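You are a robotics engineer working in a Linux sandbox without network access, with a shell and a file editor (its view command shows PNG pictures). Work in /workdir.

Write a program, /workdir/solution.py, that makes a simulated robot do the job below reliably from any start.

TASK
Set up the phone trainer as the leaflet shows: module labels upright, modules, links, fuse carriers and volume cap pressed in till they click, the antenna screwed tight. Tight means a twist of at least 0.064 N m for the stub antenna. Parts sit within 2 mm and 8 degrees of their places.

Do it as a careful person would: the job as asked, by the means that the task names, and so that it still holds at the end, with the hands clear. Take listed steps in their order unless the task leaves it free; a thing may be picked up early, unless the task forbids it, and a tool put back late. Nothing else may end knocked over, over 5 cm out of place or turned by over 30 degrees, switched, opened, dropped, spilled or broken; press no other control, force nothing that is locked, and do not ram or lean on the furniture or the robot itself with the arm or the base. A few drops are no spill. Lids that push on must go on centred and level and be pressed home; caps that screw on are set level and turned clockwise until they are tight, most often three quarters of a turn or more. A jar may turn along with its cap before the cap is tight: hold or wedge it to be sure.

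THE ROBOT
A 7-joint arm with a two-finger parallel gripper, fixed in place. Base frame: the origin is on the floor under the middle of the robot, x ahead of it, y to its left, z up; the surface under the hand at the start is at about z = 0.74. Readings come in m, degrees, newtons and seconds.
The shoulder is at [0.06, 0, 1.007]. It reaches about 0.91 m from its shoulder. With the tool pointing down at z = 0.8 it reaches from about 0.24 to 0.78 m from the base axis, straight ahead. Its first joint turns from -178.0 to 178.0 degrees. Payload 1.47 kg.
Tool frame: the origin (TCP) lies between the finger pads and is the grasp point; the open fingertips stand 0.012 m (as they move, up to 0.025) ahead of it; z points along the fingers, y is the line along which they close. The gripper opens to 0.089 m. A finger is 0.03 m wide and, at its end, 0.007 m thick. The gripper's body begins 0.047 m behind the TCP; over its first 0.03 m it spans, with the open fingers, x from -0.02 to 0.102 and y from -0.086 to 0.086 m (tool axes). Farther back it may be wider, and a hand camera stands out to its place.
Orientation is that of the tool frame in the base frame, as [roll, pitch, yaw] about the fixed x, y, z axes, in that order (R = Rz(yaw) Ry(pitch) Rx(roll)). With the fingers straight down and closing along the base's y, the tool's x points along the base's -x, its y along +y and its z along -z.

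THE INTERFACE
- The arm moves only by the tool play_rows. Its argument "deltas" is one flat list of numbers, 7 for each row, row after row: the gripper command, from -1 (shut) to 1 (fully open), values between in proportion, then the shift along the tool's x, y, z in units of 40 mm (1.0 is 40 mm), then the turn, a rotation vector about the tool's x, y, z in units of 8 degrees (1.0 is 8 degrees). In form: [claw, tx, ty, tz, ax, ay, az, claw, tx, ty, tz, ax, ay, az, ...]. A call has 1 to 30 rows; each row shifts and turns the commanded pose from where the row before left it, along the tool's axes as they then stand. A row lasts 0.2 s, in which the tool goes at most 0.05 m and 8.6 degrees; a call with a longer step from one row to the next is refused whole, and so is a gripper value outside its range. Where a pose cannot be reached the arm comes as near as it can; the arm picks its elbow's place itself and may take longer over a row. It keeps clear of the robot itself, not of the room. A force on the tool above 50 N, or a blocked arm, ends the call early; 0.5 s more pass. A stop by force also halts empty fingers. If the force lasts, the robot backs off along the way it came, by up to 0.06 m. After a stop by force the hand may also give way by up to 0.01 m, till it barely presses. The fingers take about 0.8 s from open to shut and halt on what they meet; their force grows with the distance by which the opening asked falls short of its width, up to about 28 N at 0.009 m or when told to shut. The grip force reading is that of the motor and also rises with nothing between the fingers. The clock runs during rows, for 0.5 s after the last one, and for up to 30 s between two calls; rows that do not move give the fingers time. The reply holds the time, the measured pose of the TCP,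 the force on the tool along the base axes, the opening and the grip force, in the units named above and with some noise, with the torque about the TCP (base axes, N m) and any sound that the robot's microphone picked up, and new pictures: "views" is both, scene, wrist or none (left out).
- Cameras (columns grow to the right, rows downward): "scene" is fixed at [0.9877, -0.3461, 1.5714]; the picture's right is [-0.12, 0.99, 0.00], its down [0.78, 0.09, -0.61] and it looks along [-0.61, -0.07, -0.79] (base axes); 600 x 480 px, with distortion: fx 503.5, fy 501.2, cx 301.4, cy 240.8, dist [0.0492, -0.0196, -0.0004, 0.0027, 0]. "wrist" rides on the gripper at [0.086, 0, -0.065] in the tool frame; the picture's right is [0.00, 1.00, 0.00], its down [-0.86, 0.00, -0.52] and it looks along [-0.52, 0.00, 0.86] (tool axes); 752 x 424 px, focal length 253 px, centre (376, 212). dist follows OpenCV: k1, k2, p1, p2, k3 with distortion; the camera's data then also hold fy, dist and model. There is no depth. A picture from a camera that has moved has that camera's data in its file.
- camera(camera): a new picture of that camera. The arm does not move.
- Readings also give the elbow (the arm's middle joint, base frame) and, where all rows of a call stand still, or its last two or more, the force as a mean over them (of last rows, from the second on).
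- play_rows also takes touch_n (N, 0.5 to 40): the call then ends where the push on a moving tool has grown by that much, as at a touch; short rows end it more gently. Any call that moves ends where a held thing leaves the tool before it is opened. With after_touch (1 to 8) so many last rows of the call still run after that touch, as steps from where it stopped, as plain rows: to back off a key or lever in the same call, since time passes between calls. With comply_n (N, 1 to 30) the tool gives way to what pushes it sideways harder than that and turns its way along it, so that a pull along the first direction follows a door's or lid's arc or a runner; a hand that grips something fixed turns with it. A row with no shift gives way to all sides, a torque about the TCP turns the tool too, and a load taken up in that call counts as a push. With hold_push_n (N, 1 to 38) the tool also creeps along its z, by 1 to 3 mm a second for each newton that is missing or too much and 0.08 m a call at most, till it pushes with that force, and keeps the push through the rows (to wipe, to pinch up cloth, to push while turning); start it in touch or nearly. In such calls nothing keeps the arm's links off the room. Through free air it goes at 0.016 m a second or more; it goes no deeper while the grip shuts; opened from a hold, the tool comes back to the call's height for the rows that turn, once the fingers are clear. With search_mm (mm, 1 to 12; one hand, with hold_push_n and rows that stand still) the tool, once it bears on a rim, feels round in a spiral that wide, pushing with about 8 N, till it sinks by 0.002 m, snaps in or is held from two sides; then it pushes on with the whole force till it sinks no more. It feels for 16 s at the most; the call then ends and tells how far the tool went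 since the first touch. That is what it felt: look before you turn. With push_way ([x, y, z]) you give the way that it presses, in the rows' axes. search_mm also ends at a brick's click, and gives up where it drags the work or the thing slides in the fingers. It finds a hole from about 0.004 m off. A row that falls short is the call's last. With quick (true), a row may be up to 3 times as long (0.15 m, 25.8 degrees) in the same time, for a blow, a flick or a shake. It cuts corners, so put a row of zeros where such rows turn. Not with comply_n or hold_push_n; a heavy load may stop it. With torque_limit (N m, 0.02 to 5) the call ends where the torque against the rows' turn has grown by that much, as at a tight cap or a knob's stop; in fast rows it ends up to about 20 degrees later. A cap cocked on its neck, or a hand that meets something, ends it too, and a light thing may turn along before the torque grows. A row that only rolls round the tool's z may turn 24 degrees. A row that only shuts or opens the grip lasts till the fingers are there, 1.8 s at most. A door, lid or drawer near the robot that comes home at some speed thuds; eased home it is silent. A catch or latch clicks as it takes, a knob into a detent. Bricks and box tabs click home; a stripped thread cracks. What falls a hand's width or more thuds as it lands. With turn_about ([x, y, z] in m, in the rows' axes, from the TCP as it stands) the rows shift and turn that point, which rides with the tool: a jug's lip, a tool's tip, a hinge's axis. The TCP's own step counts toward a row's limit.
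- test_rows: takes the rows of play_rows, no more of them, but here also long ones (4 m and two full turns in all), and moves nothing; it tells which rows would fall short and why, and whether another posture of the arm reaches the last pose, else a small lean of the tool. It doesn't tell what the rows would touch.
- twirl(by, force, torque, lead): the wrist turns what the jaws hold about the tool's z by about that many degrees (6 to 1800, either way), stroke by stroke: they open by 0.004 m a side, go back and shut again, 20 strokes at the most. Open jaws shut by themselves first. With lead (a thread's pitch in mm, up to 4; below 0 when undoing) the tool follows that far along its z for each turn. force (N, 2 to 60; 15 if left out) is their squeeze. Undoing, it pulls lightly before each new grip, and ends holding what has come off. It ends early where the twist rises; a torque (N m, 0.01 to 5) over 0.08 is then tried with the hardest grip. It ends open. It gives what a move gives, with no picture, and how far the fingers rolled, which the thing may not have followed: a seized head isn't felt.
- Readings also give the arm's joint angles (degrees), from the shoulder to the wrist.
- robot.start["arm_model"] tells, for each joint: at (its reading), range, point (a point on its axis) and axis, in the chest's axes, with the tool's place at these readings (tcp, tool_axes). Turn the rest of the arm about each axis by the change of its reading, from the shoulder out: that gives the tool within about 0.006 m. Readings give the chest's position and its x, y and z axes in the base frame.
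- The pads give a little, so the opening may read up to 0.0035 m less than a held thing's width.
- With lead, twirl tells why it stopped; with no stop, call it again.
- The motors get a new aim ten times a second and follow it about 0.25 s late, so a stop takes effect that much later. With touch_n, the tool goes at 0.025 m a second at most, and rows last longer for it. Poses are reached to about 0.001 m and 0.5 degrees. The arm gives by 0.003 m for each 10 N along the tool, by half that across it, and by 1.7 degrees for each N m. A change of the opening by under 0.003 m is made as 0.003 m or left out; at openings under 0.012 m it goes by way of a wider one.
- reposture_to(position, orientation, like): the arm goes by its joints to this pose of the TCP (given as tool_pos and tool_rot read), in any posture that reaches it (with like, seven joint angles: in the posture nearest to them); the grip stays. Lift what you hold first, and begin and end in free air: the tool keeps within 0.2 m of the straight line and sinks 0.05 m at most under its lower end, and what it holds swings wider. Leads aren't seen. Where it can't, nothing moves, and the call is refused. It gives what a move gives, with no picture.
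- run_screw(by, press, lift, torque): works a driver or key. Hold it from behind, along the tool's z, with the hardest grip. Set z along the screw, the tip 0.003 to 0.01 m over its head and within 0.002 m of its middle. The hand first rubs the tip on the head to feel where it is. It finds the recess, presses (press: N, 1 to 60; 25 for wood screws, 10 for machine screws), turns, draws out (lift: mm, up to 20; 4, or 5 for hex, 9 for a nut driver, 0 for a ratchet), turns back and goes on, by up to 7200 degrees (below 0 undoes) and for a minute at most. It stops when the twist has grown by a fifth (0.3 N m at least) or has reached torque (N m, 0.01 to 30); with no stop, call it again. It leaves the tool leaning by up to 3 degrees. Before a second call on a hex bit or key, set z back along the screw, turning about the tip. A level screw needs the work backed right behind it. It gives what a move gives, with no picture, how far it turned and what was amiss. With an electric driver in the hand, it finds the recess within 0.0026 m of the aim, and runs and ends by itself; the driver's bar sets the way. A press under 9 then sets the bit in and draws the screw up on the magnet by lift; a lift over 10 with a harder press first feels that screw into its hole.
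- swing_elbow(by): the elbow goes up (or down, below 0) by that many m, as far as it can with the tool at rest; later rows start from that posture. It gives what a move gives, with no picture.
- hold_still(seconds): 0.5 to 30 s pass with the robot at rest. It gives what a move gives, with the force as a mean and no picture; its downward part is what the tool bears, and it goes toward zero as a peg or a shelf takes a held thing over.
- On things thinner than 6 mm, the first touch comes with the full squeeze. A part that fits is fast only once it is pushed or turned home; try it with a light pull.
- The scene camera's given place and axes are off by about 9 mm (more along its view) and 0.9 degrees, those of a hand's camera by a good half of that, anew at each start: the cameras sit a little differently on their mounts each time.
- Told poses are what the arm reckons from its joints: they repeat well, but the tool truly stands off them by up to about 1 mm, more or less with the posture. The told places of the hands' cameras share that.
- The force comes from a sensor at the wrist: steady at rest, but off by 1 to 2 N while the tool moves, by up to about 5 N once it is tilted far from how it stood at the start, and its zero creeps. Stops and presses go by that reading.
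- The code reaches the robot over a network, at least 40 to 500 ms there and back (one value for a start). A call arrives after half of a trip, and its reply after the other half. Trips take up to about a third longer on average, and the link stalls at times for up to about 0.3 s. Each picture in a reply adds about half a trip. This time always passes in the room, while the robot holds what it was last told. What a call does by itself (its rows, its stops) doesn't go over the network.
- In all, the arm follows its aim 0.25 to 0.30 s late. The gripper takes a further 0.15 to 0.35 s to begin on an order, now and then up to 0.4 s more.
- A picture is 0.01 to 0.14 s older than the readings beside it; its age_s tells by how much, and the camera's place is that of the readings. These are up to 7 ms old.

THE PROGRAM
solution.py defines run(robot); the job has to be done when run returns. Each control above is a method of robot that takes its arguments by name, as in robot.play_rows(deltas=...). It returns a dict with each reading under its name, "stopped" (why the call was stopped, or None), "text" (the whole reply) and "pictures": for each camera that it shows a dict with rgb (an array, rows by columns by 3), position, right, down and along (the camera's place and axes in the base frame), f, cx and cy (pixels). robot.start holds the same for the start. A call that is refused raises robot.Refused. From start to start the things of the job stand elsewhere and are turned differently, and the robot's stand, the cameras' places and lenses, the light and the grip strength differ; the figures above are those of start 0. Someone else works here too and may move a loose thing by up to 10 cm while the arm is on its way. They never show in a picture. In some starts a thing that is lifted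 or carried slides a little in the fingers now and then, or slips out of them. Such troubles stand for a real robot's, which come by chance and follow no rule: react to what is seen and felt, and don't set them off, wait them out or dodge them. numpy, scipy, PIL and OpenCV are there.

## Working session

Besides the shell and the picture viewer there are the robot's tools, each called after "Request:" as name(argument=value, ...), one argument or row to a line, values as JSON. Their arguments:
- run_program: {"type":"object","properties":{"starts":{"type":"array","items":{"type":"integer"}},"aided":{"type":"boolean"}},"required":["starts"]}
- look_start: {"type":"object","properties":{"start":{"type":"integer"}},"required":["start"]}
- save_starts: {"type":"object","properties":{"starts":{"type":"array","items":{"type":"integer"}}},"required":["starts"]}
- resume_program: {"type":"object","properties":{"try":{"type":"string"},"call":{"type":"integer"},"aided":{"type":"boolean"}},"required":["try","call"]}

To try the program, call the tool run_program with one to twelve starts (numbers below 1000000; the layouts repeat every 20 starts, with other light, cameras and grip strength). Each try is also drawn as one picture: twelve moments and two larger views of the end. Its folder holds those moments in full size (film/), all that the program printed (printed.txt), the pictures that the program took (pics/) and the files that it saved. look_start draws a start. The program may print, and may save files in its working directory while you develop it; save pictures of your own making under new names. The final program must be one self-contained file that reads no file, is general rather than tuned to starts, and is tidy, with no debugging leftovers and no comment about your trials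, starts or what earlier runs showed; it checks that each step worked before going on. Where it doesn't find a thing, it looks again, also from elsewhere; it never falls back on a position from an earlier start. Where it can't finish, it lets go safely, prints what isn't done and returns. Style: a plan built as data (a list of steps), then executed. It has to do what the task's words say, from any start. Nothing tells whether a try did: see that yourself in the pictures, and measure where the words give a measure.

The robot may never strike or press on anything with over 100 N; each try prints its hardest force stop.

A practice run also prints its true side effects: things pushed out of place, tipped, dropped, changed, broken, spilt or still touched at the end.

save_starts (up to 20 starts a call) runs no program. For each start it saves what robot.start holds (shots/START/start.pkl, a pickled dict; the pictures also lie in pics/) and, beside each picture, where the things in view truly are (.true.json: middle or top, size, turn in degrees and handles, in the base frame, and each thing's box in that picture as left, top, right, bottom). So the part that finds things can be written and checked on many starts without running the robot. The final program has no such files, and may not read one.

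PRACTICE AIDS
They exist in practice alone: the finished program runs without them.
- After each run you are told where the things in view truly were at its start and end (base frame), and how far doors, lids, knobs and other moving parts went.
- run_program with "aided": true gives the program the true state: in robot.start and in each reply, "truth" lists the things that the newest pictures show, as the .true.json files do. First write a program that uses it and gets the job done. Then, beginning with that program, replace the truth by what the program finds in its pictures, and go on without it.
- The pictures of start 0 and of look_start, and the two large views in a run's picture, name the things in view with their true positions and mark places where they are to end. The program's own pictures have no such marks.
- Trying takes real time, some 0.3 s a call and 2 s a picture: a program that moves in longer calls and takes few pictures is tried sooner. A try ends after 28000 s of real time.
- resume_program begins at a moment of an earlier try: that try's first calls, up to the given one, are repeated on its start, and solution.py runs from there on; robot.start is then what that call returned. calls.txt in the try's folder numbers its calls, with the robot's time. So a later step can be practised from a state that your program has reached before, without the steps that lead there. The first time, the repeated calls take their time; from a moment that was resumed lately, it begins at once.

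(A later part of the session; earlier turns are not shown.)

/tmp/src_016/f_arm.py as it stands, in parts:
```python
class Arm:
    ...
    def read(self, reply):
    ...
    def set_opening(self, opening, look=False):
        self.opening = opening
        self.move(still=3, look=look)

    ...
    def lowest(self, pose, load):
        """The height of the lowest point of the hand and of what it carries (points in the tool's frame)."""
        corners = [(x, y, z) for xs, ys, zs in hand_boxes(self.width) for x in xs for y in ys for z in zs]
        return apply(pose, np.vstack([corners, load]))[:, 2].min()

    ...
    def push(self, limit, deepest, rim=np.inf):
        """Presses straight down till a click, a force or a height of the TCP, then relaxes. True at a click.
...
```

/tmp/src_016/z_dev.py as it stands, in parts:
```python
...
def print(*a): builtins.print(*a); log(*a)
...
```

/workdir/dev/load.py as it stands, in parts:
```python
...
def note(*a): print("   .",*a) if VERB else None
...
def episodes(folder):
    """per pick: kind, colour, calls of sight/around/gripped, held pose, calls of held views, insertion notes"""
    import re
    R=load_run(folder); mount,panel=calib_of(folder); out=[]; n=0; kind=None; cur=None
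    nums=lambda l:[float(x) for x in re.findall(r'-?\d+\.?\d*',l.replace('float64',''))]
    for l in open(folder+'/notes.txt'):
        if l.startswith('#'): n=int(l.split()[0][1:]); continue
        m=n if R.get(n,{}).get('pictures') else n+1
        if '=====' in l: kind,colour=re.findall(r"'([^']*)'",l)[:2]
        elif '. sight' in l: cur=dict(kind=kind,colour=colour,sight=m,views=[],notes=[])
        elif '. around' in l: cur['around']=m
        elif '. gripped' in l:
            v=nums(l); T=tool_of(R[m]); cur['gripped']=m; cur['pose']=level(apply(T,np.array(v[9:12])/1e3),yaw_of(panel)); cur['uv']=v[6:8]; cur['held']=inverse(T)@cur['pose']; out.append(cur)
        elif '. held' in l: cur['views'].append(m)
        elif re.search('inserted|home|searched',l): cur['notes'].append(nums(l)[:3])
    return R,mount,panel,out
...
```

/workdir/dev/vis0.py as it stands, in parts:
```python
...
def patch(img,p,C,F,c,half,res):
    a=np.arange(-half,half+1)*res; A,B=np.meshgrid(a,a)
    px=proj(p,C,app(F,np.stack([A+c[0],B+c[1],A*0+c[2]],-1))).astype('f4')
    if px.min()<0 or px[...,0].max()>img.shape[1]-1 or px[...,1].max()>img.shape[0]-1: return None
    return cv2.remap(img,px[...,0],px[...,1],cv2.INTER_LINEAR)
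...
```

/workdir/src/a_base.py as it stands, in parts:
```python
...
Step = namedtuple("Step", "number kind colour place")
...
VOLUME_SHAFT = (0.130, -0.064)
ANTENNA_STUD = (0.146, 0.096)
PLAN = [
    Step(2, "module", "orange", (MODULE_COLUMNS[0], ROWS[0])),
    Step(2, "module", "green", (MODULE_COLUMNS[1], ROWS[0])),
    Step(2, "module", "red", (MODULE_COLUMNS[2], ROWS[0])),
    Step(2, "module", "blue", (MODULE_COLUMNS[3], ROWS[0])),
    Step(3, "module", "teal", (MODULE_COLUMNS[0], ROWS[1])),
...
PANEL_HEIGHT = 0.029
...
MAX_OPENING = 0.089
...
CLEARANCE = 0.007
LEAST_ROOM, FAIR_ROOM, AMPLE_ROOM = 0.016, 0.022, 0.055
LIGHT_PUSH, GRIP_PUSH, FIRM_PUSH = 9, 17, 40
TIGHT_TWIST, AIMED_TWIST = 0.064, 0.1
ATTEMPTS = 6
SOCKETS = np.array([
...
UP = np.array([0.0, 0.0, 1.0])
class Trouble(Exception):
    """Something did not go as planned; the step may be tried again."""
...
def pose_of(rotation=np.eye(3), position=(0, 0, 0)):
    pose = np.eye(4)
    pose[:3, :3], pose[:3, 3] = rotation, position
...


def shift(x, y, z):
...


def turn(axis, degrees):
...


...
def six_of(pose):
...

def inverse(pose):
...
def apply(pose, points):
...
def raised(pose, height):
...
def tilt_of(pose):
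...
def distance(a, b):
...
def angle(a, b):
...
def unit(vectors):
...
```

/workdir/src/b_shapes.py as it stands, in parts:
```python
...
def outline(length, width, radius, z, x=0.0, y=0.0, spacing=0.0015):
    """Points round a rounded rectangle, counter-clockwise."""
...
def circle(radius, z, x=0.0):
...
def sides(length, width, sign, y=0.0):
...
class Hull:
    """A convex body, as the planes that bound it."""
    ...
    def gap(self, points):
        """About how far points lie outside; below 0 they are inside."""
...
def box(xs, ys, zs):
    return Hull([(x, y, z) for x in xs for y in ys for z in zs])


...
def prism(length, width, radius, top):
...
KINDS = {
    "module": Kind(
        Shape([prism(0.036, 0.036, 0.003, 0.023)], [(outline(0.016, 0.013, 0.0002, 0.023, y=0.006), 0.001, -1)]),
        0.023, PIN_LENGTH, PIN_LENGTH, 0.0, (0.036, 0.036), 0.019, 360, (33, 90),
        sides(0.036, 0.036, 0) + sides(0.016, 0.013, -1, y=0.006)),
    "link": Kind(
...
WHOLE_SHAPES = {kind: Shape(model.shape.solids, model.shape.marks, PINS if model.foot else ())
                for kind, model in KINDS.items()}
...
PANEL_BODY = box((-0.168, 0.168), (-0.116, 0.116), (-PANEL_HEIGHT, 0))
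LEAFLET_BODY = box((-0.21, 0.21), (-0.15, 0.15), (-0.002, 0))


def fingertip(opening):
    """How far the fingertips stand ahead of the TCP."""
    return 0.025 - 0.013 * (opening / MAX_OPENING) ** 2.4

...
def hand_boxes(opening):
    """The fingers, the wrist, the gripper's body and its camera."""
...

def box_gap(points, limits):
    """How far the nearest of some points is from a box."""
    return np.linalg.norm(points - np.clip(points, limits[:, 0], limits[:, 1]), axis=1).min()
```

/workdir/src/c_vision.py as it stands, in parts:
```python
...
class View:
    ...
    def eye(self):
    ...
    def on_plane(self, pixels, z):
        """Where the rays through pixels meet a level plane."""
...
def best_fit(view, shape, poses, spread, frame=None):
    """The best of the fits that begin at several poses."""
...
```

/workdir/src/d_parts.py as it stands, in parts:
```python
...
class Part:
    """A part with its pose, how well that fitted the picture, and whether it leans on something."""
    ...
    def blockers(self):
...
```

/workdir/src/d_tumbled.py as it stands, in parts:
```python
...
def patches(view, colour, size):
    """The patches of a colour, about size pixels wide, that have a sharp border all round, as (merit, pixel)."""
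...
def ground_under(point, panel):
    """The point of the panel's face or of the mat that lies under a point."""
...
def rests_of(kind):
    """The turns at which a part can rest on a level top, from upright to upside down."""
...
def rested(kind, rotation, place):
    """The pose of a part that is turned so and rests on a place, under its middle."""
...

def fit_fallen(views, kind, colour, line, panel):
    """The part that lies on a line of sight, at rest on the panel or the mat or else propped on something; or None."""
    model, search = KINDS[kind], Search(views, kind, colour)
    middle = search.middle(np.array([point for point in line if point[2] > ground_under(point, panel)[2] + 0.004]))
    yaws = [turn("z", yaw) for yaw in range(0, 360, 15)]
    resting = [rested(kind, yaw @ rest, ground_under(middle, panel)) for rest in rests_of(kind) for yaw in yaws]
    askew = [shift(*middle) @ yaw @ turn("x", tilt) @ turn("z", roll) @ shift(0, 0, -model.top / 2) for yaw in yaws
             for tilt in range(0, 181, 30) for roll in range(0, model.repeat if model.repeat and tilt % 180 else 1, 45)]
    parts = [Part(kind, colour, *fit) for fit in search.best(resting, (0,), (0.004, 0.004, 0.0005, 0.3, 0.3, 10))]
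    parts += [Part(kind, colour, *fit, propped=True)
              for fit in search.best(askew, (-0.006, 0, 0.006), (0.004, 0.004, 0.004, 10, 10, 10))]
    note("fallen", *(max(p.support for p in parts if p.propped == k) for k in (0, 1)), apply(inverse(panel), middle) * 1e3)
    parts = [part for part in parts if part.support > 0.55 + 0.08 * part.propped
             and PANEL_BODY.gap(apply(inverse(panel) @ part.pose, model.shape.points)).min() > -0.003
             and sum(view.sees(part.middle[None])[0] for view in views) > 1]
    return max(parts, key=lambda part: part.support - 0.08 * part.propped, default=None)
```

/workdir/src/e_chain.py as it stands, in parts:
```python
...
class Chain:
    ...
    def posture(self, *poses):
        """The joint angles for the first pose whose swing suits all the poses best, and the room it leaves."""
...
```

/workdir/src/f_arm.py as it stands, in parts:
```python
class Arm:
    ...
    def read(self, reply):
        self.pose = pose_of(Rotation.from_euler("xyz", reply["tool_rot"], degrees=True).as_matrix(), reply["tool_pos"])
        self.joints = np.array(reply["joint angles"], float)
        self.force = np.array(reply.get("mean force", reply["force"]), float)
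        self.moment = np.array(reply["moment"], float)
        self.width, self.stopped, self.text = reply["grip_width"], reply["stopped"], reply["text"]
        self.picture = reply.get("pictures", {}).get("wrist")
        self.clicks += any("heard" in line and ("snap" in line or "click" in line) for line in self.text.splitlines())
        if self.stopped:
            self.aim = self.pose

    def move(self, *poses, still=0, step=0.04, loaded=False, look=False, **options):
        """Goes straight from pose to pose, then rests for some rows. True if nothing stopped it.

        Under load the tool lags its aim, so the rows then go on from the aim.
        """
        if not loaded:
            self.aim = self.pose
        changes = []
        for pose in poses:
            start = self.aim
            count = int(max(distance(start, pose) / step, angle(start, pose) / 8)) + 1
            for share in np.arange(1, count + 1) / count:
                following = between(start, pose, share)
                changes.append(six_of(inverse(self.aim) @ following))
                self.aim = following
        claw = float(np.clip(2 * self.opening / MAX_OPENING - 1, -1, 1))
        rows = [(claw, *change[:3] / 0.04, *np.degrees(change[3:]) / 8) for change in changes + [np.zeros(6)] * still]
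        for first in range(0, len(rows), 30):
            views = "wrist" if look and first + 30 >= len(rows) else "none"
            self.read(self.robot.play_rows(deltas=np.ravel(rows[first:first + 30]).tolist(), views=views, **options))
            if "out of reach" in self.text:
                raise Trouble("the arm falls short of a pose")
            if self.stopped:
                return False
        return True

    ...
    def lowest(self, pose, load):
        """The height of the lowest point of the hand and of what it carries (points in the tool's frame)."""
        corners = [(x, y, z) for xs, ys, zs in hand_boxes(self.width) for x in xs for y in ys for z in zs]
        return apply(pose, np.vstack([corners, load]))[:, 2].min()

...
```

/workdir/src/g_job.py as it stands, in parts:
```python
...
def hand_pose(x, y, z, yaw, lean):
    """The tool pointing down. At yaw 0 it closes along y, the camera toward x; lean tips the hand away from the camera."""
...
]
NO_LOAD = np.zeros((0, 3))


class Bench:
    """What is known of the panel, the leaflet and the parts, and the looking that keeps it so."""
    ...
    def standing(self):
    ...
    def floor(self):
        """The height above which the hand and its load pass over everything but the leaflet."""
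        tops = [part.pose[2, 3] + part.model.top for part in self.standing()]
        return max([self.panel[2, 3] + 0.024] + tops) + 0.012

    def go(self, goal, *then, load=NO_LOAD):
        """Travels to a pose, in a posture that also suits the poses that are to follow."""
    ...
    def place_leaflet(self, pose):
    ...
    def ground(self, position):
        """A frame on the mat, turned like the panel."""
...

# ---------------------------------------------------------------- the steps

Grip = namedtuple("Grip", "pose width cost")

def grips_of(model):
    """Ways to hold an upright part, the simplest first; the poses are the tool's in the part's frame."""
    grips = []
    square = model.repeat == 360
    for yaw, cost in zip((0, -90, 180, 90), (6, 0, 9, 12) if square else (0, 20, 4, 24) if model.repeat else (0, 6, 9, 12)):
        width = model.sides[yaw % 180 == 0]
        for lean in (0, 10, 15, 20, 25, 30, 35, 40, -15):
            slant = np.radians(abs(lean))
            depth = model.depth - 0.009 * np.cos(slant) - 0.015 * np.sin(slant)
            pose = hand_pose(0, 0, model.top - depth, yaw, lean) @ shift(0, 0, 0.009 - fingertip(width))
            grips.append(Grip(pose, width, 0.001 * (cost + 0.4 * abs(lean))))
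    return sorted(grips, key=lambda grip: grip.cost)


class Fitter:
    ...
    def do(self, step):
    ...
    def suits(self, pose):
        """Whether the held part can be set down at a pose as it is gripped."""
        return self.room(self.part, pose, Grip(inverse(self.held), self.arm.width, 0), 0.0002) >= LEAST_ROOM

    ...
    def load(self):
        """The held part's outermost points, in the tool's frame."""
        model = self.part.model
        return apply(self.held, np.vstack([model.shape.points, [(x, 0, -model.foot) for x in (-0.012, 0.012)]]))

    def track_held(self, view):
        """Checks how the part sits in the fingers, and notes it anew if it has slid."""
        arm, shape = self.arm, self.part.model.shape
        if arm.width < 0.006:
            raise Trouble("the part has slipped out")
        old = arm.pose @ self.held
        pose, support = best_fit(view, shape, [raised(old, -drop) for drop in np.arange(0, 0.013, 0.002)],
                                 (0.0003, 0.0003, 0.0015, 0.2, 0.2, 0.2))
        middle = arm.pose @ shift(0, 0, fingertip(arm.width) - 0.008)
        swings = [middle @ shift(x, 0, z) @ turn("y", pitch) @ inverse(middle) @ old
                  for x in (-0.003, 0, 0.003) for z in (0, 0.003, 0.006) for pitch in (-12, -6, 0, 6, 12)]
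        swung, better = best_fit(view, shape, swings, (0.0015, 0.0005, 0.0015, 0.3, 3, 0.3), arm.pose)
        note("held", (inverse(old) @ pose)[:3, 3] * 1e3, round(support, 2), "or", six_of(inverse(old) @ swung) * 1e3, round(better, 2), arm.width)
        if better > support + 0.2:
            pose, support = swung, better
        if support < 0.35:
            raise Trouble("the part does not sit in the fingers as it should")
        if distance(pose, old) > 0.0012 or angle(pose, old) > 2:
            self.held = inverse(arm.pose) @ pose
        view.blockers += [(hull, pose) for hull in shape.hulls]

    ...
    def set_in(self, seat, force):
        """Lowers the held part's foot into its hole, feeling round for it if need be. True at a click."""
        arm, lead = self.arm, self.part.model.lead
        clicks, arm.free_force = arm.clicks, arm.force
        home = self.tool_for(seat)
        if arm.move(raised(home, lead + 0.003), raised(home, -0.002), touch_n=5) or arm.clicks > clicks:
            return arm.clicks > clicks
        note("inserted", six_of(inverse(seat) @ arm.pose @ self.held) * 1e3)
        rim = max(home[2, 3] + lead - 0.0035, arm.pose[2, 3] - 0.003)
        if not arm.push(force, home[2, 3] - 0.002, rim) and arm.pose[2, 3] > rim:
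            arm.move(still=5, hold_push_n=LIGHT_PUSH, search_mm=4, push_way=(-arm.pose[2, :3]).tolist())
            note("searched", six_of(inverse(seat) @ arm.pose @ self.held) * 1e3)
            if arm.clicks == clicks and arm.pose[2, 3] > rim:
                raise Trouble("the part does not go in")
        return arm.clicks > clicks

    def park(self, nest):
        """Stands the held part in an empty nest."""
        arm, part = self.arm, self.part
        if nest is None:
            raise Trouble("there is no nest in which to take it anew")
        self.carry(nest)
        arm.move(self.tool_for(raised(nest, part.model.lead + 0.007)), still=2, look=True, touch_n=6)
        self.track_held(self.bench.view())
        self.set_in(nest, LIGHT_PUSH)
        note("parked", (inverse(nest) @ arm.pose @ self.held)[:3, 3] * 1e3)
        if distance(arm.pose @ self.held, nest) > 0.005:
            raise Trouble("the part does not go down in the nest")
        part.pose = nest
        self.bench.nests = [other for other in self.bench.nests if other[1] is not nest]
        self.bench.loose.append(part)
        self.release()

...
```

View /workdir/dev/a.png

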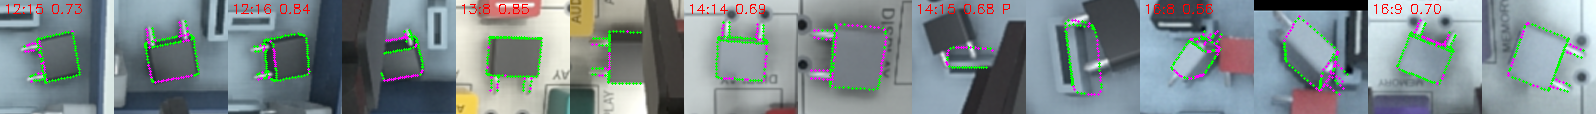

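```bash
cd /workdir && python - <<'EOF'
p='src/d_tumbled.py'; s=open(p).read()
s=s.replace('''def fit_fallen(views, kind, colour, line, panel):
    """The part that lies on a line of sight, at rest on the panel or the mat or else propped on something; or None."""''','''def fit_fallen(views, kind, colour, line, panel, bodies):
    """The part that lies on a line of sight, clear of the known bodies, at rest or propped on something; or None."""''')
s=s.replace('''             and PANEL_BODY.gap(apply(inverse(panel) @ part.pose, model.shape.points)).min() > -0.003
''','''             and all(hull.gap(apply(inverse(pose) @ part.pose, search.inner)).min() > -0.001 for hull, pose in bodies)
''')
open(p,'w').write(s)

p='src/b_shapes.py'; s=open(p).read()
s=s.replace('''LEAFLET_BODY = box((-0.21, 0.21), (-0.15, 0.15), (-0.002, 0))
''','''LEAFLET_BODY = box((-0.21, 0.21), (-0.15, 0.15), (-0.002, 0))
PANEL_RIM = np.vstack([outline(0.336, 0.232, 0.003, 0.0, spacing=0.004),
                       *(circle(0.004, 0.009) + (*place, 0) for place in (VOLUME_SHAFT, ANTENNA_STUD))])
NEST_BODIES = {kind: Hull(np.vstack(prism(0.031, min(model.sides[1], 0.03), 0.001, 0.0105)) - model.foot * UP)
               for kind, model in KINDS.items() if model.foot}
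''')
s=s.replace('''def box_gap(points''','''def corners_of(boxes):
    return np.array([corner for limits in boxes for corner in itertools.product(*limits)])


def box_gap(points''')
s=s.replace("    return Hull([(x, y, z) for x in xs for y in ys for z in zs])","    return Hull(list(itertools.product(xs, ys, zs)))")
open(p,'w').write(s)

p='src/f_arm.py'; s=open(p).read()
s=s.replace('''        corners = [(x, y, z) for xs, ys, zs in hand_boxes(self.width) for x in xs for y in ys for z in zs]
        return apply(pose, np.vstack([corners, load]))[:, 2].min()''','''        return apply(pose, np.vstack([corners_of(hand_boxes(self.width)), load]))[:, 2].min()''')
s=s.replace('''            self.aim = self.pose

    def move(''','''            self.aim = self.pose
        if "left the tool" in self.text:
            raise Trouble("it has slipped out of the fingers")

    def move(''')
s=s.replace('''        for first in range(0, len(rows), 30):''','''        self.picture = None
        for first in range(0, len(rows), 30):''').replace("        self.picture = None\n        for first","        for first")
open(p,'w').write(s)

s=open('src/g_job.py').read()
bench=s[:s.index("# ---------------------------------------------------------------- the steps")]
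bench=bench.replace('''NO_LOAD = np.zeros((0, 3))
''','''SWEEP = [(0, 0), (0.27, 0), (-0.3, 0), (0.14, -0.1), (-0.14, -0.1), (0.42, 0.1), (-0.42, 0.1)]
NO_LOAD = np.zeros((0, 3))
''')
bench=bench.replace('''        tops = [part.pose[2, 3] + part.model.top for part in self.standing()]
        return max([self.panel[2, 3] + 0.024] + tops) + 0.012
''','''        return max([self.panel[2, 3] + 0.024] + [part.points[:, 2].max() for part in self.standing()]) + 0.012

    def bodies(self):
        """The known things that a part cannot lie in, as (hull, pose)."""
        nests = [(NEST_BODIES[kind], pose) for kind, pose in self.nests]
        return [(PANEL_BODY, self.panel), *nests, *(body for part in self.standing() for body in part.blockers())]

    def obstacles(self, but=None):
        """Points on the edges of everything that stands up from the panel and the mat."""
        parts = [part for part in self.standing() if part is not but]
        nests = self.nests + [(part.kind, part.pose) for part in self.loose if part is not but and part.model.foot]
        return np.vstack([apply(self.panel, PANEL_RIM), *(part.points for part in parts),
                          *(apply(pose, NEST_BODIES[kind].points) for kind, pose in nests)])
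''')
bench=bench.rstrip()+'''

    def views_of(self, point):
        """Views of a place on the panel or the mat from all the sides that the hand can take."""
        x, y, _ = apply(inverse(self.panel), point)
        height = self.floor() - self.panel[2, 3] + 0.05
        for yaw in (-90, 0, 180, 90, -45, -135):
            try:
                self.go(self.panel @ hand_pose(x, y, height, yaw, 12))
            except Trouble:
                continue
            yield self.view()

    def find_fallen(self, kind, colour, near):
        """Looks for a part that may lie any way, first round a place and then everywhere."""
        size, tried = 0.036 if kind == "module" else 0.02, []
        heights = self.panel[2, 3] + np.arange(-0.025, 0.05, 0.003)
        self.arm.set_opening(MAX_OPENING)
        for place in [near, *sorted(apply(self.panel, np.c_[SWEEP, np.zeros(len(SWEEP))]), key=lambda place: np.linalg.norm(place - near))]:
            for view in itertools.islice(self.views_of(place), 2):
                found = [(merit, np.array([view.on_plane(pixel, height) for height in heights]))
                         for merit, pixel in patches(view, colour, size * view.focal[0] / (view.eye[2] - self.panel[2, 3] + 0.03))]
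                found = [(merit - 2 * np.linalg.norm(line[6, :2] - place[:2]), line) for merit, line in found]
                for merit, line in sorted(found, key=lambda patch: -patch[0])[:4]:
                    if merit < -0.05 or any(np.linalg.norm(line - other, axis=1).min() < 0.008 for other in tried):
                        continue
                    tried.append(line[6])
                    note("patch", merit, apply(inverse(self.panel), line[6]) * 1e3)
                    views = list(itertools.islice(self.views_of(line[6]), 3))
                    part = len(views) > 1 and fit_fallen(views, kind, colour, line, self.panel, self.bodies())
                    if part:
                        note("found", part.support, part.propped, (inverse(self.panel) @ part.pose)[:3, 3] * 1e3, part.pose[2, :3])
                        return part
        raise Trouble("it is not to be found")


'''
open('src/g_bench.py','w').write(bench)
EOF
rm src/g_job.py
cat > src/h_hand.py <<'EOF'
# ---------------------------------------------------------------- holding a part

# pose: the tool's in the part's frame; width: the part's between the fingers.
Grip = namedtuple("Grip", "pose width cost")

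FREE_SPOTS = [(0.41, 0.07), (0.41, 0.0), (-0.21, 0.0), (-0.21, 0.08)]


class Hand:
    """Grips a part, keeps track of it in the fingers, carries it and sets it down."""

    def __init__(self, bench):
        self.bench, self.arm = bench, bench.arm
        self.part, self.held = None, None

    def room(self, part, tool, opening, gap=0.002):
        """How freely the arm takes a pose at a part; below 0 the hand would come within gap of something else."""
        points = apply(inverse(tool), self.bench.obstacles(but=part))
        if min(box_gap(points, limits) for limits in hand_boxes(opening)) < gap:
            return -1.0
        return self.arm.chain.posture(tool, raised(tool, 0.06))[1]

    def suits(self, pose):
        """Whether the held part can be set down at a pose as it is gripped."""
        return self.room(self.part, self.tool_for(pose), self.arm.width + 2 * CLEARANCE, 0.0002) >= LEAST_ROOM

    def tool_for(self, pose):
        return pose @ inverse(self.held)

    def load(self):
        """The held part's outermost points, in the tool's frame."""
        return NO_LOAD if self.part is None else apply(self.held, WHOLE_SHAPES[self.part.kind].points)

    def hover(self, tool):
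        """Brings the hand over a pose, with all of it and its load just above everything that stands."""
        height = self.bench.floor() + 0.003 - self.arm.lowest(tool, self.load())
        self.bench.go(raised(tool, height), tool, load=self.load())

    def rise(self):
        """Goes straight up till the hand and its load are above everything that stands."""
        arm = self.arm
        height = max(self.bench.floor() + 0.003 - arm.lowest(arm.pose, self.load()), 0.015)
        arm.move(raised(arm.pose, 0.014), raised(arm.pose, height), step=0.02)

    def close_on(self, part, grip):
        """Shuts the fingers on a part that lies between them."""
        self.arm.set_opening(0.0, look=True)
        self.part, self.held = part, inverse(self.arm.pose) @ part.pose
        if not -0.004 < self.arm.width - grip.width < 0.003:
            self.release()
            raise Trouble("the fingers did not close on it")

    def release(self, play=CLEARANCE):
        self.part, self.held = None, None
        self.arm.set_opening(self.arm.width + 2 * play)

    def track_held(self, view):
        """Checks how the part sits in the fingers, and notes it anew if it has slid."""
        arm, shape = self.arm, self.part.model.shape
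        if arm.width < EMPTY_WIDTH:
            raise Trouble("it has slipped out of the fingers")
        old = arm.pose @ self.held
        pose, support = best_fit(view, shape, [raised(old, -drop) for drop in np.arange(0, 0.013, 0.002)],
                                 (0.0003, 0.0003, 0.0015, 0.2, 0.2, 0.2))
        middle = arm.pose @ shift(0, 0, fingertip(arm.width) - 0.008)
        swings = [middle @ shift(x, 0, z) @ turn("y", pitch) @ inverse(middle) @ old
                  for x in (-0.003, 0, 0.003) for z in (0, 0.003, 0.006) for pitch in (-12, -6, 0, 6, 12)]
        swung, better = best_fit(view, shape, swings, (0.0015, 0.0005, 0.0015, 0.3, 3, 0.3), arm.pose)
        note("held", (inverse(old) @ pose)[:3, 3] * 1e3, round(support, 2), "or", six_of(inverse(old) @ swung) * 1e3, round(better, 2), arm.width)
        if better > support + 0.15:
            pose, support = swung, better
        if support < 0.35:
            raise Trouble("it does not sit in the fingers as it should")
        if distance(pose, old) > 0.0012 or angle(pose, old) > 2:
            self.held = inverse(arm.pose) @ pose
        view.blockers += [(hull, pose) for hull in shape.hulls]

    def set_in(self, seat, force):
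        """Lowers the held part's foot into its hole, feeling round for it if need be. True at a click."""
        arm, lead = self.arm, self.part.model.lead
        clicks, arm.free_force = arm.clicks, arm.force
        home = self.tool_for(seat)
        if arm.move(raised(home, lead + 0.003), raised(home, -0.002), touch_n=5) or arm.clicks > clicks:
            return arm.clicks > clicks
        note("inserted", six_of(inverse(seat) @ arm.pose @ self.held) * 1e3)
        rim = max(home[2, 3] + lead - 0.0035, arm.pose[2, 3] - 0.003)
        if not arm.push(force, home[2, 3] - 0.002, rim) and arm.pose[2, 3] > rim:
            arm.move(still=5, hold_push_n=LIGHT_PUSH, search_mm=4, push_way=(-arm.pose[2, :3]).tolist())
            note("searched", six_of(inverse(seat) @ arm.pose @ self.held) * 1e3)
            if arm.clicks == clicks and arm.pose[2, 3] > rim:
                raise Trouble("it does not go in")
        return arm.clicks > clicks

    def park(self, nest):
        """Stands the held part in an empty nest."""
        arm, bench, part = self.arm, self.bench, self.part
        self.hover(self.tool_for(nest))
        arm.move(self.tool_for(raised(nest, part.model.lead + 0.007)), still=2, look=True, touch_n=6)
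        self.track_held(bench.view())
        self.set_in(nest, LIGHT_PUSH)
        note("parked", (inverse(nest) @ arm.pose @ self.held)[:3, 3] * 1e3)
        if distance(arm.pose @ self.held, nest) > 0.005:
            raise Trouble("it does not go down in the nest")
        bench.add_loose(Part(part.kind, part.colour, nest))
        self.release()
        self.rise()

    def lay(self, tool):
        """Lowers the hand to a pose, or till something touches the mat, and lets go there."""
        self.hover(tool)
        self.arm.move(raised(tool, 0.02), still=2, touch_n=6)
        self.arm.move(raised(tool, -0.001), touch_n=3)
        note("laid", (inverse(tool) @ self.arm.pose)[:3, 3] * 1e3)
        self.release()
        self.rise()

    def free_spots(self, but=None):
        """Points of the mat at which nothing stands."""
        obstacles = self.bench.obstacles(but)
        spots = apply(self.bench.panel, [(x, y, -PANEL_HEIGHT) for x, y in FREE_SPOTS])
        return [spot for spot in spots if np.linalg.norm((obstacles - spot)[:, :2], axis=1).min() > 0.035]

    def put_aside(self):
        """Lays the held part on a free spot, however it sits in the fingers."""
        for spot, yaw in itertools.product(self.free_spots(), (-90, 0, 180, 90)):
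            tool = self.bench.ground(spot) @ hand_pose(0, 0, fingertip(self.arm.width) + 0.002, yaw, 0)
            if self.room(None, tool, self.arm.width + 2 * CLEARANCE) >= FAIR_ROOM:
                self.hover(tool)
                self.arm.move(tool, touch_n=3)
                self.release()
                return self.rise()
        raise Trouble("there is no free spot to put it down")


EOF
cat > src/i_righter.py <<'EOF'
# ---------------------------------------------------------------- standing a fallen part up

LEANS = (0, 15, -15, 30, -30, 38, -38, 45, -45, 52, 60)
PLAY = 0.0045

# One move with a fallen part: its grip, the pose in which it is put down, and the nest if that is in one.
Move = namedtuple("Move", "grip pose nest")


def lying_grips(part, ground):
    """Ways to take a part as it lies, with the hand above a height."""
    model, pose = part.model, part.pose
    spine = np.linspace(0, model.top, 22)[:, None] * UP
    for axis, width in enumerate((*model.sides, model.top + model.foot)[:3 if model.foot else 2]):
        if abs(pose[2, axis]) > 0.55:
            continue
        down = unit(pose[:3, axis] * pose[2, axis] - UP)
        middle = apply(pose, (model.top - model.foot * (axis == 2)) / 2 * UP)
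        corners, tip = corners_of(hand_boxes(width)), fingertip(width)
        for side, lean, slide, back in itertools.product((1, -1), LEANS, (0, -0.006, 0.006), (0, 0.005)):
            across = side * pose[:3, axis]
            frame = pose_of(np.c_[np.cross(across, down), across, down], middle)
            tool = frame @ shift(slide, 0, 0) @ turn("y", lean) @ shift(0, 0, 0.009 - tip)
            sunk = max(ground + 0.002 - apply(tool, corners)[:, 2].min(), 0)
            tool = shift(*(sunk / down[2] - back) * down) @ tool
            x, _, z = apply(inverse(tool) @ pose, spine).T
            covered = np.mean((np.abs(x) < 0.0145) & (z < tip - 0.0005)) * model.top
            if covered > 0.0045 and (axis < 2 or not slide):
                yield Grip(inverse(pose) @ tool, width, 0.3 * abs(lean) - 2000 * min(covered, 0.012) + 20 * (axis == 2))


class Righter:
    """Brings a fallen part upright into a nest or onto the mat, laying it down on the way where one move won't do."""

    def __init__(self, hand):
        self.hand, self.bench, self.arm = hand, hand.bench, hand.arm
        self.known = {}

    def options(self, part, slack):
        """Pairs of a grip and a rest whose tilt is at most slack more than the part's, the best first."""
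        options = []
        for grip in lying_grips(part, ground_under(part.middle, self.bench.panel)[2]):
            corners = corners_of(hand_boxes(grip.width))
            for rest in rests_of(part.kind):
                tool, upright = rest @ grip.pose, tilt_of(rest) < 1
                change = np.degrees(np.arccos(np.clip(rest[2, :3] @ part.pose[2, :3], -1, 1)))
                if abs(tool[2, 1]) > 0.1 or tool[2, 2] > -0.4 or tilt_of(rest) > tilt_of(part.pose) + slack:
                    continue
                pose = rested(part.kind, rest, np.zeros(3))
                drop = max(0.002 - apply(pose @ grip.pose, corners)[:, 2].min(), 0)
                if drop < (0.0005 if upright and part.model.foot else 0.006) and change < (55 if part.propped else 100):
                    lean = 180 - tilt_of(tool)
                    cost = 100 * (not upright) + tilt_of(rest) + grip.cost + 0.3 * lean + 4000 * drop
                    options.append((cost, grip, raised(pose, drop)))
        return [option[1:] for option in sorted(options, key=lambda option: option[0])]

    def places(self, part, pose):
        """Where a part may be put down in a rest (its pose on a level top), as (pose, nest)."""
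        if tilt_of(pose) < 1 and part.model.foot:
            nests = [nest for kind, nest in self.bench.nests if KINDS[kind].sides[1] >= part.model.sides[1]]
            nests.sort(key=lambda nest: distance(nest, self.bench.panel))
            return [(nest @ turn("z", half), nest) for nest in nests for half in (0, 180)]
        return [(self.bench.ground(spot) @ turn("z", yaw) @ pose, None)
                for spot in self.hand.free_spots() for yaw in range(0, 360, 45)]

    def fits(self, part, pose, grip, gap):
        key = tuple((pose @ grip.pose).round(4).ravel())
        if key not in self.known:
            self.known[key] = self.hand.room(part, pose @ grip.pose, grip.width + 2 * PLAY, gap) >= FAIR_ROOM
        return self.known[key]

    def plan(self, part, slack=50):
        """The first of the moves that bring a part upright, or None."""
        for grip, rest in self.options(part, slack):
            if not self.fits(part, part.pose, grip, 0.001):
                continue
            for pose, nest in self.places(part, rest):
                if self.fits(part, pose, grip, 0.002) and (tilt_of(pose) < 1 or self.leads_on(part, pose)):
                    return Move(grip, pose, nest)
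        return None

    def leads_on(self, part, pose):
        """Whether a part that is laid down in a pose can be brought upright from there."""
        lying = Part(part.kind, part.colour, pose)
        lying.pose = rested(part.kind, pose, ground_under(lying.middle, self.bench.panel))
        key = (part.kind, *lying.pose.round(3).ravel())
        if key not in self.known:
            self.known[key] = self.plan(lying, -20) is not None
        return self.known[key]

    def take(self, part, grip):
        """Grips a part as it lies, and lifts it."""
        hand, arm, tool = self.hand, self.arm, part.pose @ grip.pose
        back = unit(UP - tool[:3, 1] * tool[2, 1])
        near = shift(*0.03 * back) @ tool
        hand.hover(near)
        arm.set_opening(grip.width + 2 * PLAY)
        if not arm.move(near, tool, still=1, touch_n=5):
            raise Trouble("the fingers met something on the way down")
        hand.close_on(part, grip)
        pose = arm.pose @ shift(0, (grip.pose[:3, 1] @ grip.pose[:3, 3]) * -1, 0) @ inverse(tool) @ part.pose
        hand.rise()
EOF
cat > dev/t31.py <<'EOF'
exec(open('/workdir/dev/load.py').read())
class Rb:
    start=pickle.load(open('/workdir/shots/12/start.pkl','rb'))
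def bench_at(k,folder='runs/016_start12'):
    st=pickle.load(open(folder+'/states.pkl','rb')); d=list(st.values())[k]; b=Bench(Rb)
    b.mount,b.white,b.panel,b.leaflet,b.nests=d['mount'],d['white'],d['panel'],d['leaflet'],list(d['nests'])
    b.mounted={Step(*q):v for q,v in d['mounted'].items()}; b.loose=[Part(*p[:4]) for p in d['loose']]; b.place_leaflet(b.leaflet)
    s=PLAN[k]; p=min([p for p in b.loose if (p.kind,p.colour)==(s.kind,s.colour)],key=lambda p:distance(p.pose,b.panel)); b.loose.remove(p)
    if p.model.foot: b.nests.append((p.kind,p.pose))
    return b,s
def lean_of(T): return np.degrees(np.arctan2(T[2,0],-T[2,2]))
if __name__=='__main__':
  for k in map(int,sys.argv[1:]):
    b,s=bench_at(k); h=Hand(b)
    for rest in rests_of(s.kind)[1:]:
        if KINDS[s.kind].repeat!=360 and rest[2,0]+rest[2,1]<-.1: continue
        for where in ((.41,.07,-PANEL_HEIGHT),(s.place[0]+.003,s.place[1]-.027*(s.kind=='link'),0)):
            p=Part(s.kind,s.colour,rested(s.kind,b.panel@turn('z',20)@rest,apply(b.panel,where))); r=Righter(h); t=time.time(); out=[]
            for _ in range(4):
                m=r.plan(p)
                if m is None: out.append('NONE'); break
                out.append('pick %.0f ax%d put %.0f tilt %.0f at %s'%(lean_of(p.pose@m.grip.pose),np.abs(m.grip.pose[:3,1]).argmax(),lean_of(m.pose@m.grip.pose),tilt_of(m.pose),((inverse(b.panel)@m.pose)[:2,3]*1e3).round().astype(int)))
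                if tilt_of(m.pose)<1: break
                p=Part(s.kind,s.colour,m.pose)
            print(k,s.kind[:4],rest[2,:3].round(1),'spot' if where[2] else 'panel','%.0fs'%(time.time()-t),' | '.join(out),flush=True)
EOF
sed -i 's/^ATTEMPTS = 6/EMPTY_WIDTH = 0.006\nATTEMPTS = 6/' src/a_base.py
export OMP_NUM_THREADS=1 OPENBLAS_NUM_THREADS=1; timeout 500 python dev/t31.py 0 18 19 > /tmp/a.txt 2>&1 & timeout 500 python dev/t31.py 8 16 2 > /tmp/b.txt 2>&1; wait; cat /tmp/a.txt /tmp/b.txt | sed 's/  */ /g'
```

```text
0 modu [0. 0.5 0.8] spot 1s pick -0 ax0 put -33 tilt 0 at [-273 9]
0 modu [0. 0.5 0.8] panel 0s pick 0 ax1 put 0 tilt 0 at [-273 9]
0 modu [ 0. -0.5 0.8] spot 1s pick -0 ax0 put 33 tilt 0 at [-273 9]
0 modu [ 0. -0.5 0.8] panel 0s pick -0 ax1 put 0 tilt 0 at [-273 9]
0 modu [0. 1. 0.] spot 3s pick 15 ax0 put -42 tilt 33 at [410 76] | pick -0 ax0 put -33 tilt 0 at [-273 9]
0 modu [0. 1. 0.] panel 0s pick -38 ax0 put 52 tilt 0 at [-273 9]
0 modu [1. 0. 0.] spot 4s pick 0 ax1 put 0 tilt 90 at [398 70] | pick -38 ax1 put 52 tilt 0 at [-273 9]
0 modu [1. 0. 0.] panel 0s pick -38 ax1 put 52 tilt 0 at [-273 9]
0 modu [ 0. -1. 0.] spot 2s pick 0 ax0 put 57 tilt 33 at [404 70] | pick 0 ax1 put 0 tilt 0 at [-273 9]
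0 modu [ 0. -1. 0.] panel 0s pick -38 ax0 put 52 tilt 0 at [-273 9]
0 modu [-1. -0. 0.] spot 4s pick -0 ax1 put -0 tilt 90 at [398 70] | pick -38 ax1 put 52 tilt 0 at [-273 9]
0 modu [-1. -0. 0.] panel 0s pick -38 ax1 put 52 tilt 0 at [-273 9]
0 modu [ 0. 0. -1.] spot 1s pick -30 ax0 put 60 tilt 90 at [418 78] | pick 0 ax0 put 57 tilt 33 at [404 70] | pick 0 ax1 put 0 tilt 0 at [-273 9]
0 modu [ 0. 0. -1.] panel 2s pick -30 ax0 put 60 tilt 90 at [418 78] | pick 15 ax0 put -42 tilt 33 at [410 76] | pick -0 ax0 put -33 tilt 0 at [-273 9]
18 volu [ 0. 1. -0.] spot 1s pick -0 ax0 put 0 tilt 92 at [405 65] | pick 60 ax0 put -32 tilt 0 at [410 70]
18 volu [ 0. 1. -0.] panel 1s pick -0 ax0 put 0 tilt 92 at [405 65] | pick 60 ax0 put -32 tilt 0 at [410 70]
18 volu [ 1. 0. -0.] spot 1s pick 0 ax1 put -0 tilt 92 at [405 65] | pick 60 ax1 put -32 tilt 0 at [410 70]
18 volu [ 1. 0. -0.] panel 1s pick 0 ax1 put -0 tilt 92 at [405 65] | pick 60 ax1 put -32 tilt 0 at [410 70]
18 volu [ 0. 0. -1.] spot 1s pick 60 ax0 put -29 tilt 92 at [417 70] | pick 60 ax0 put -32 tilt 0 at [410 70]
18 volu [ 0. 0. -1.] panel 1s pick 60 ax0 put -29 tilt 92 at [417 70] | pick 60 ax0 put -32 tilt 0 at [410 70]
19 ante [ 0. 1. -0.1] spot 3s pick 0 ax0 put 0 tilt 94 at [385 70] | pick -30 ax0 put 65 tilt 0 at [410 70]
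19 ante [ 0. 1. -0.1] panel 2s pick -0 ax0 put -0 tilt 94 at [385 70] | pick -30 ax0 put 65 tilt 0 at [410 70]
19 ante [ 1. 0. -0.1] spot 3s pick -0 ax1 put -0 tilt 94 at [385 70] | pick -30 ax1 put 65 tilt 0 at [410 70]
19 ante [ 1. 0. -0.1] panel 2s pick -0 ax1 put -0 tilt 94 at [385 70] | pick -30 ax1 put 65 tilt 0 at [410 70]
19 ante [ 0. 0. -1.] spot 3s pick 60 ax0 put -26 tilt 94 at [385 70] | pick -30 ax0 put 65 tilt 0 at [410 70]
19 ante [ 0. 0. -1.] panel 3s pick 45 ax1 put -41 tilt 94 at [385 70] | pick -30 ax1 put 65 tilt 0 at [410 70]
8 link [0. 1. 0.] spot 2s pick 0 ax0 put 0 tilt 90 at [400 70] | pick -38 ax0 put 52 tilt 0 at [-273 -71]
8 link [0. 1. 0.] panel 0s NONE
8 link [1. 0. 0.] spot 5s pick 0 ax1 put 0 tilt 90 at [400 70] | pick -30 ax1 put 60 tilt 0 at [215 -9]
8 link [1. 0. 0.] panel 4s pick 0 ax1 put 0 tilt 90 at [400 70] | pick -30 ax1 put 60 tilt 0 at [215 -9]
8 link [ 0. 0. -1.] spot 2s pick -30 ax1 put 60 tilt 90 at [417 77] | pick -30 ax1 put 60 tilt 0 at [215 -9]
8 link [ 0. 0. -1.] panel 2s pick -30 ax1 put 60 tilt 90 at [417 77] | pick -30 ax1 put 60 tilt 0 at [215 -9]
16 fuse [0. 1. 0.] spot 2s pick 0 ax0 put 0 tilt 90 at [400 70] | pick -38 ax0 put 52 tilt 0 at [-273 -71]
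16 fuse [0. 1. 0.] panel 1s pick 0 ax0 put 0 tilt 90 at [400 70] | pick -38 ax0 put 52 tilt 0 at [-273 -71]
16 fuse [1. 0. 0.] spot 4s pick 0 ax1 put 0 tilt 90 at [400 70] | pick -38 ax1 put 52 tilt 0 at [216 115]
16 fuse [1. 0. 0.] panel 4s pick 0 ax1 put 0 tilt 90 at [400 70] | pick -38 ax1 put 52 tilt 0 at [216 115]
16 fuse [ 0. 0. -1.] spot 2s pick -30 ax1 put 60 tilt 90 at [417 77] | pick 45 ax1 put -45 tilt 0 at [276 53]
16 fuse [ 0. 0. -1.] panel 2s pick -30 ax1 put 60 tilt 90 at [417 77] | pick 45 ax1 put -45 tilt 0 at [276 53]
2 modu [0. 0.5 0.8] spot 1s pick -0 ax0 put -33 tilt 0 at [-400 89]
2 modu [0. 0.5 0.8] panel 0s pick -0 ax1 put -0 tilt 0 at [-272 9]
2 modu [ 0. -0.5 0.8] spot 1s pick 0 ax0 put 33 tilt 0 at [-272 9]
2 modu [ 0. -0.5 0.8] panel 0s pick -0 ax1 put 0 tilt 0 at [-272 9]
2 modu [0. 1. 0.] spot 2s pick 15 ax0 put -42 tilt 33 at [410 76] | pick -0 ax0 put -33 tilt 0 at [-400 89]
2 modu [0. 1. 0.] panel 0s pick -38 ax0 put 52 tilt 0 at [-272 9]
2 modu [1. 0. 0.] spot 4s pick 0 ax1 put 0 tilt 90 at [398 70] | pick -38 ax1 put 52 tilt 0 at [-272 9]
2 modu [1. 0. 0.] panel 0s pick -38 ax1 put 52 tilt 0 at [-272 9]
2 modu [ 0. -1. 0.] spot 2s pick 0 ax0 put 57 tilt 33 at [404 70] | pick 0 ax1 put 0 tilt 0 at [-272 9]
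2 modu [ 0. -1. 0.] panel 0s pick -38 ax0 put 52 tilt 0 at [-272 9]
2 modu [-1. -0. 0.] spot 5s pick -0 ax1 put 0 tilt 90 at [398 70] | pick -38 ax1 put 52 tilt 0 at [-272 9]
2 modu [-1. -0. 0.] panel 0s pick -38 ax1 put 52 tilt 0 at [-272 9]
2 modu [ 0. 0. -1.] spot 1s pick -30 ax0 put 60 tilt 90 at [418 78] | pick 45 ax0 put -45 tilt 0 at [-400 89]
2 modu [ 0. 0. -1.] panel 1s pick -30 ax0 put 60 tilt 90 at [418 78] | pick 45 ax0 put -45 tilt 0 at [-400 89]
```

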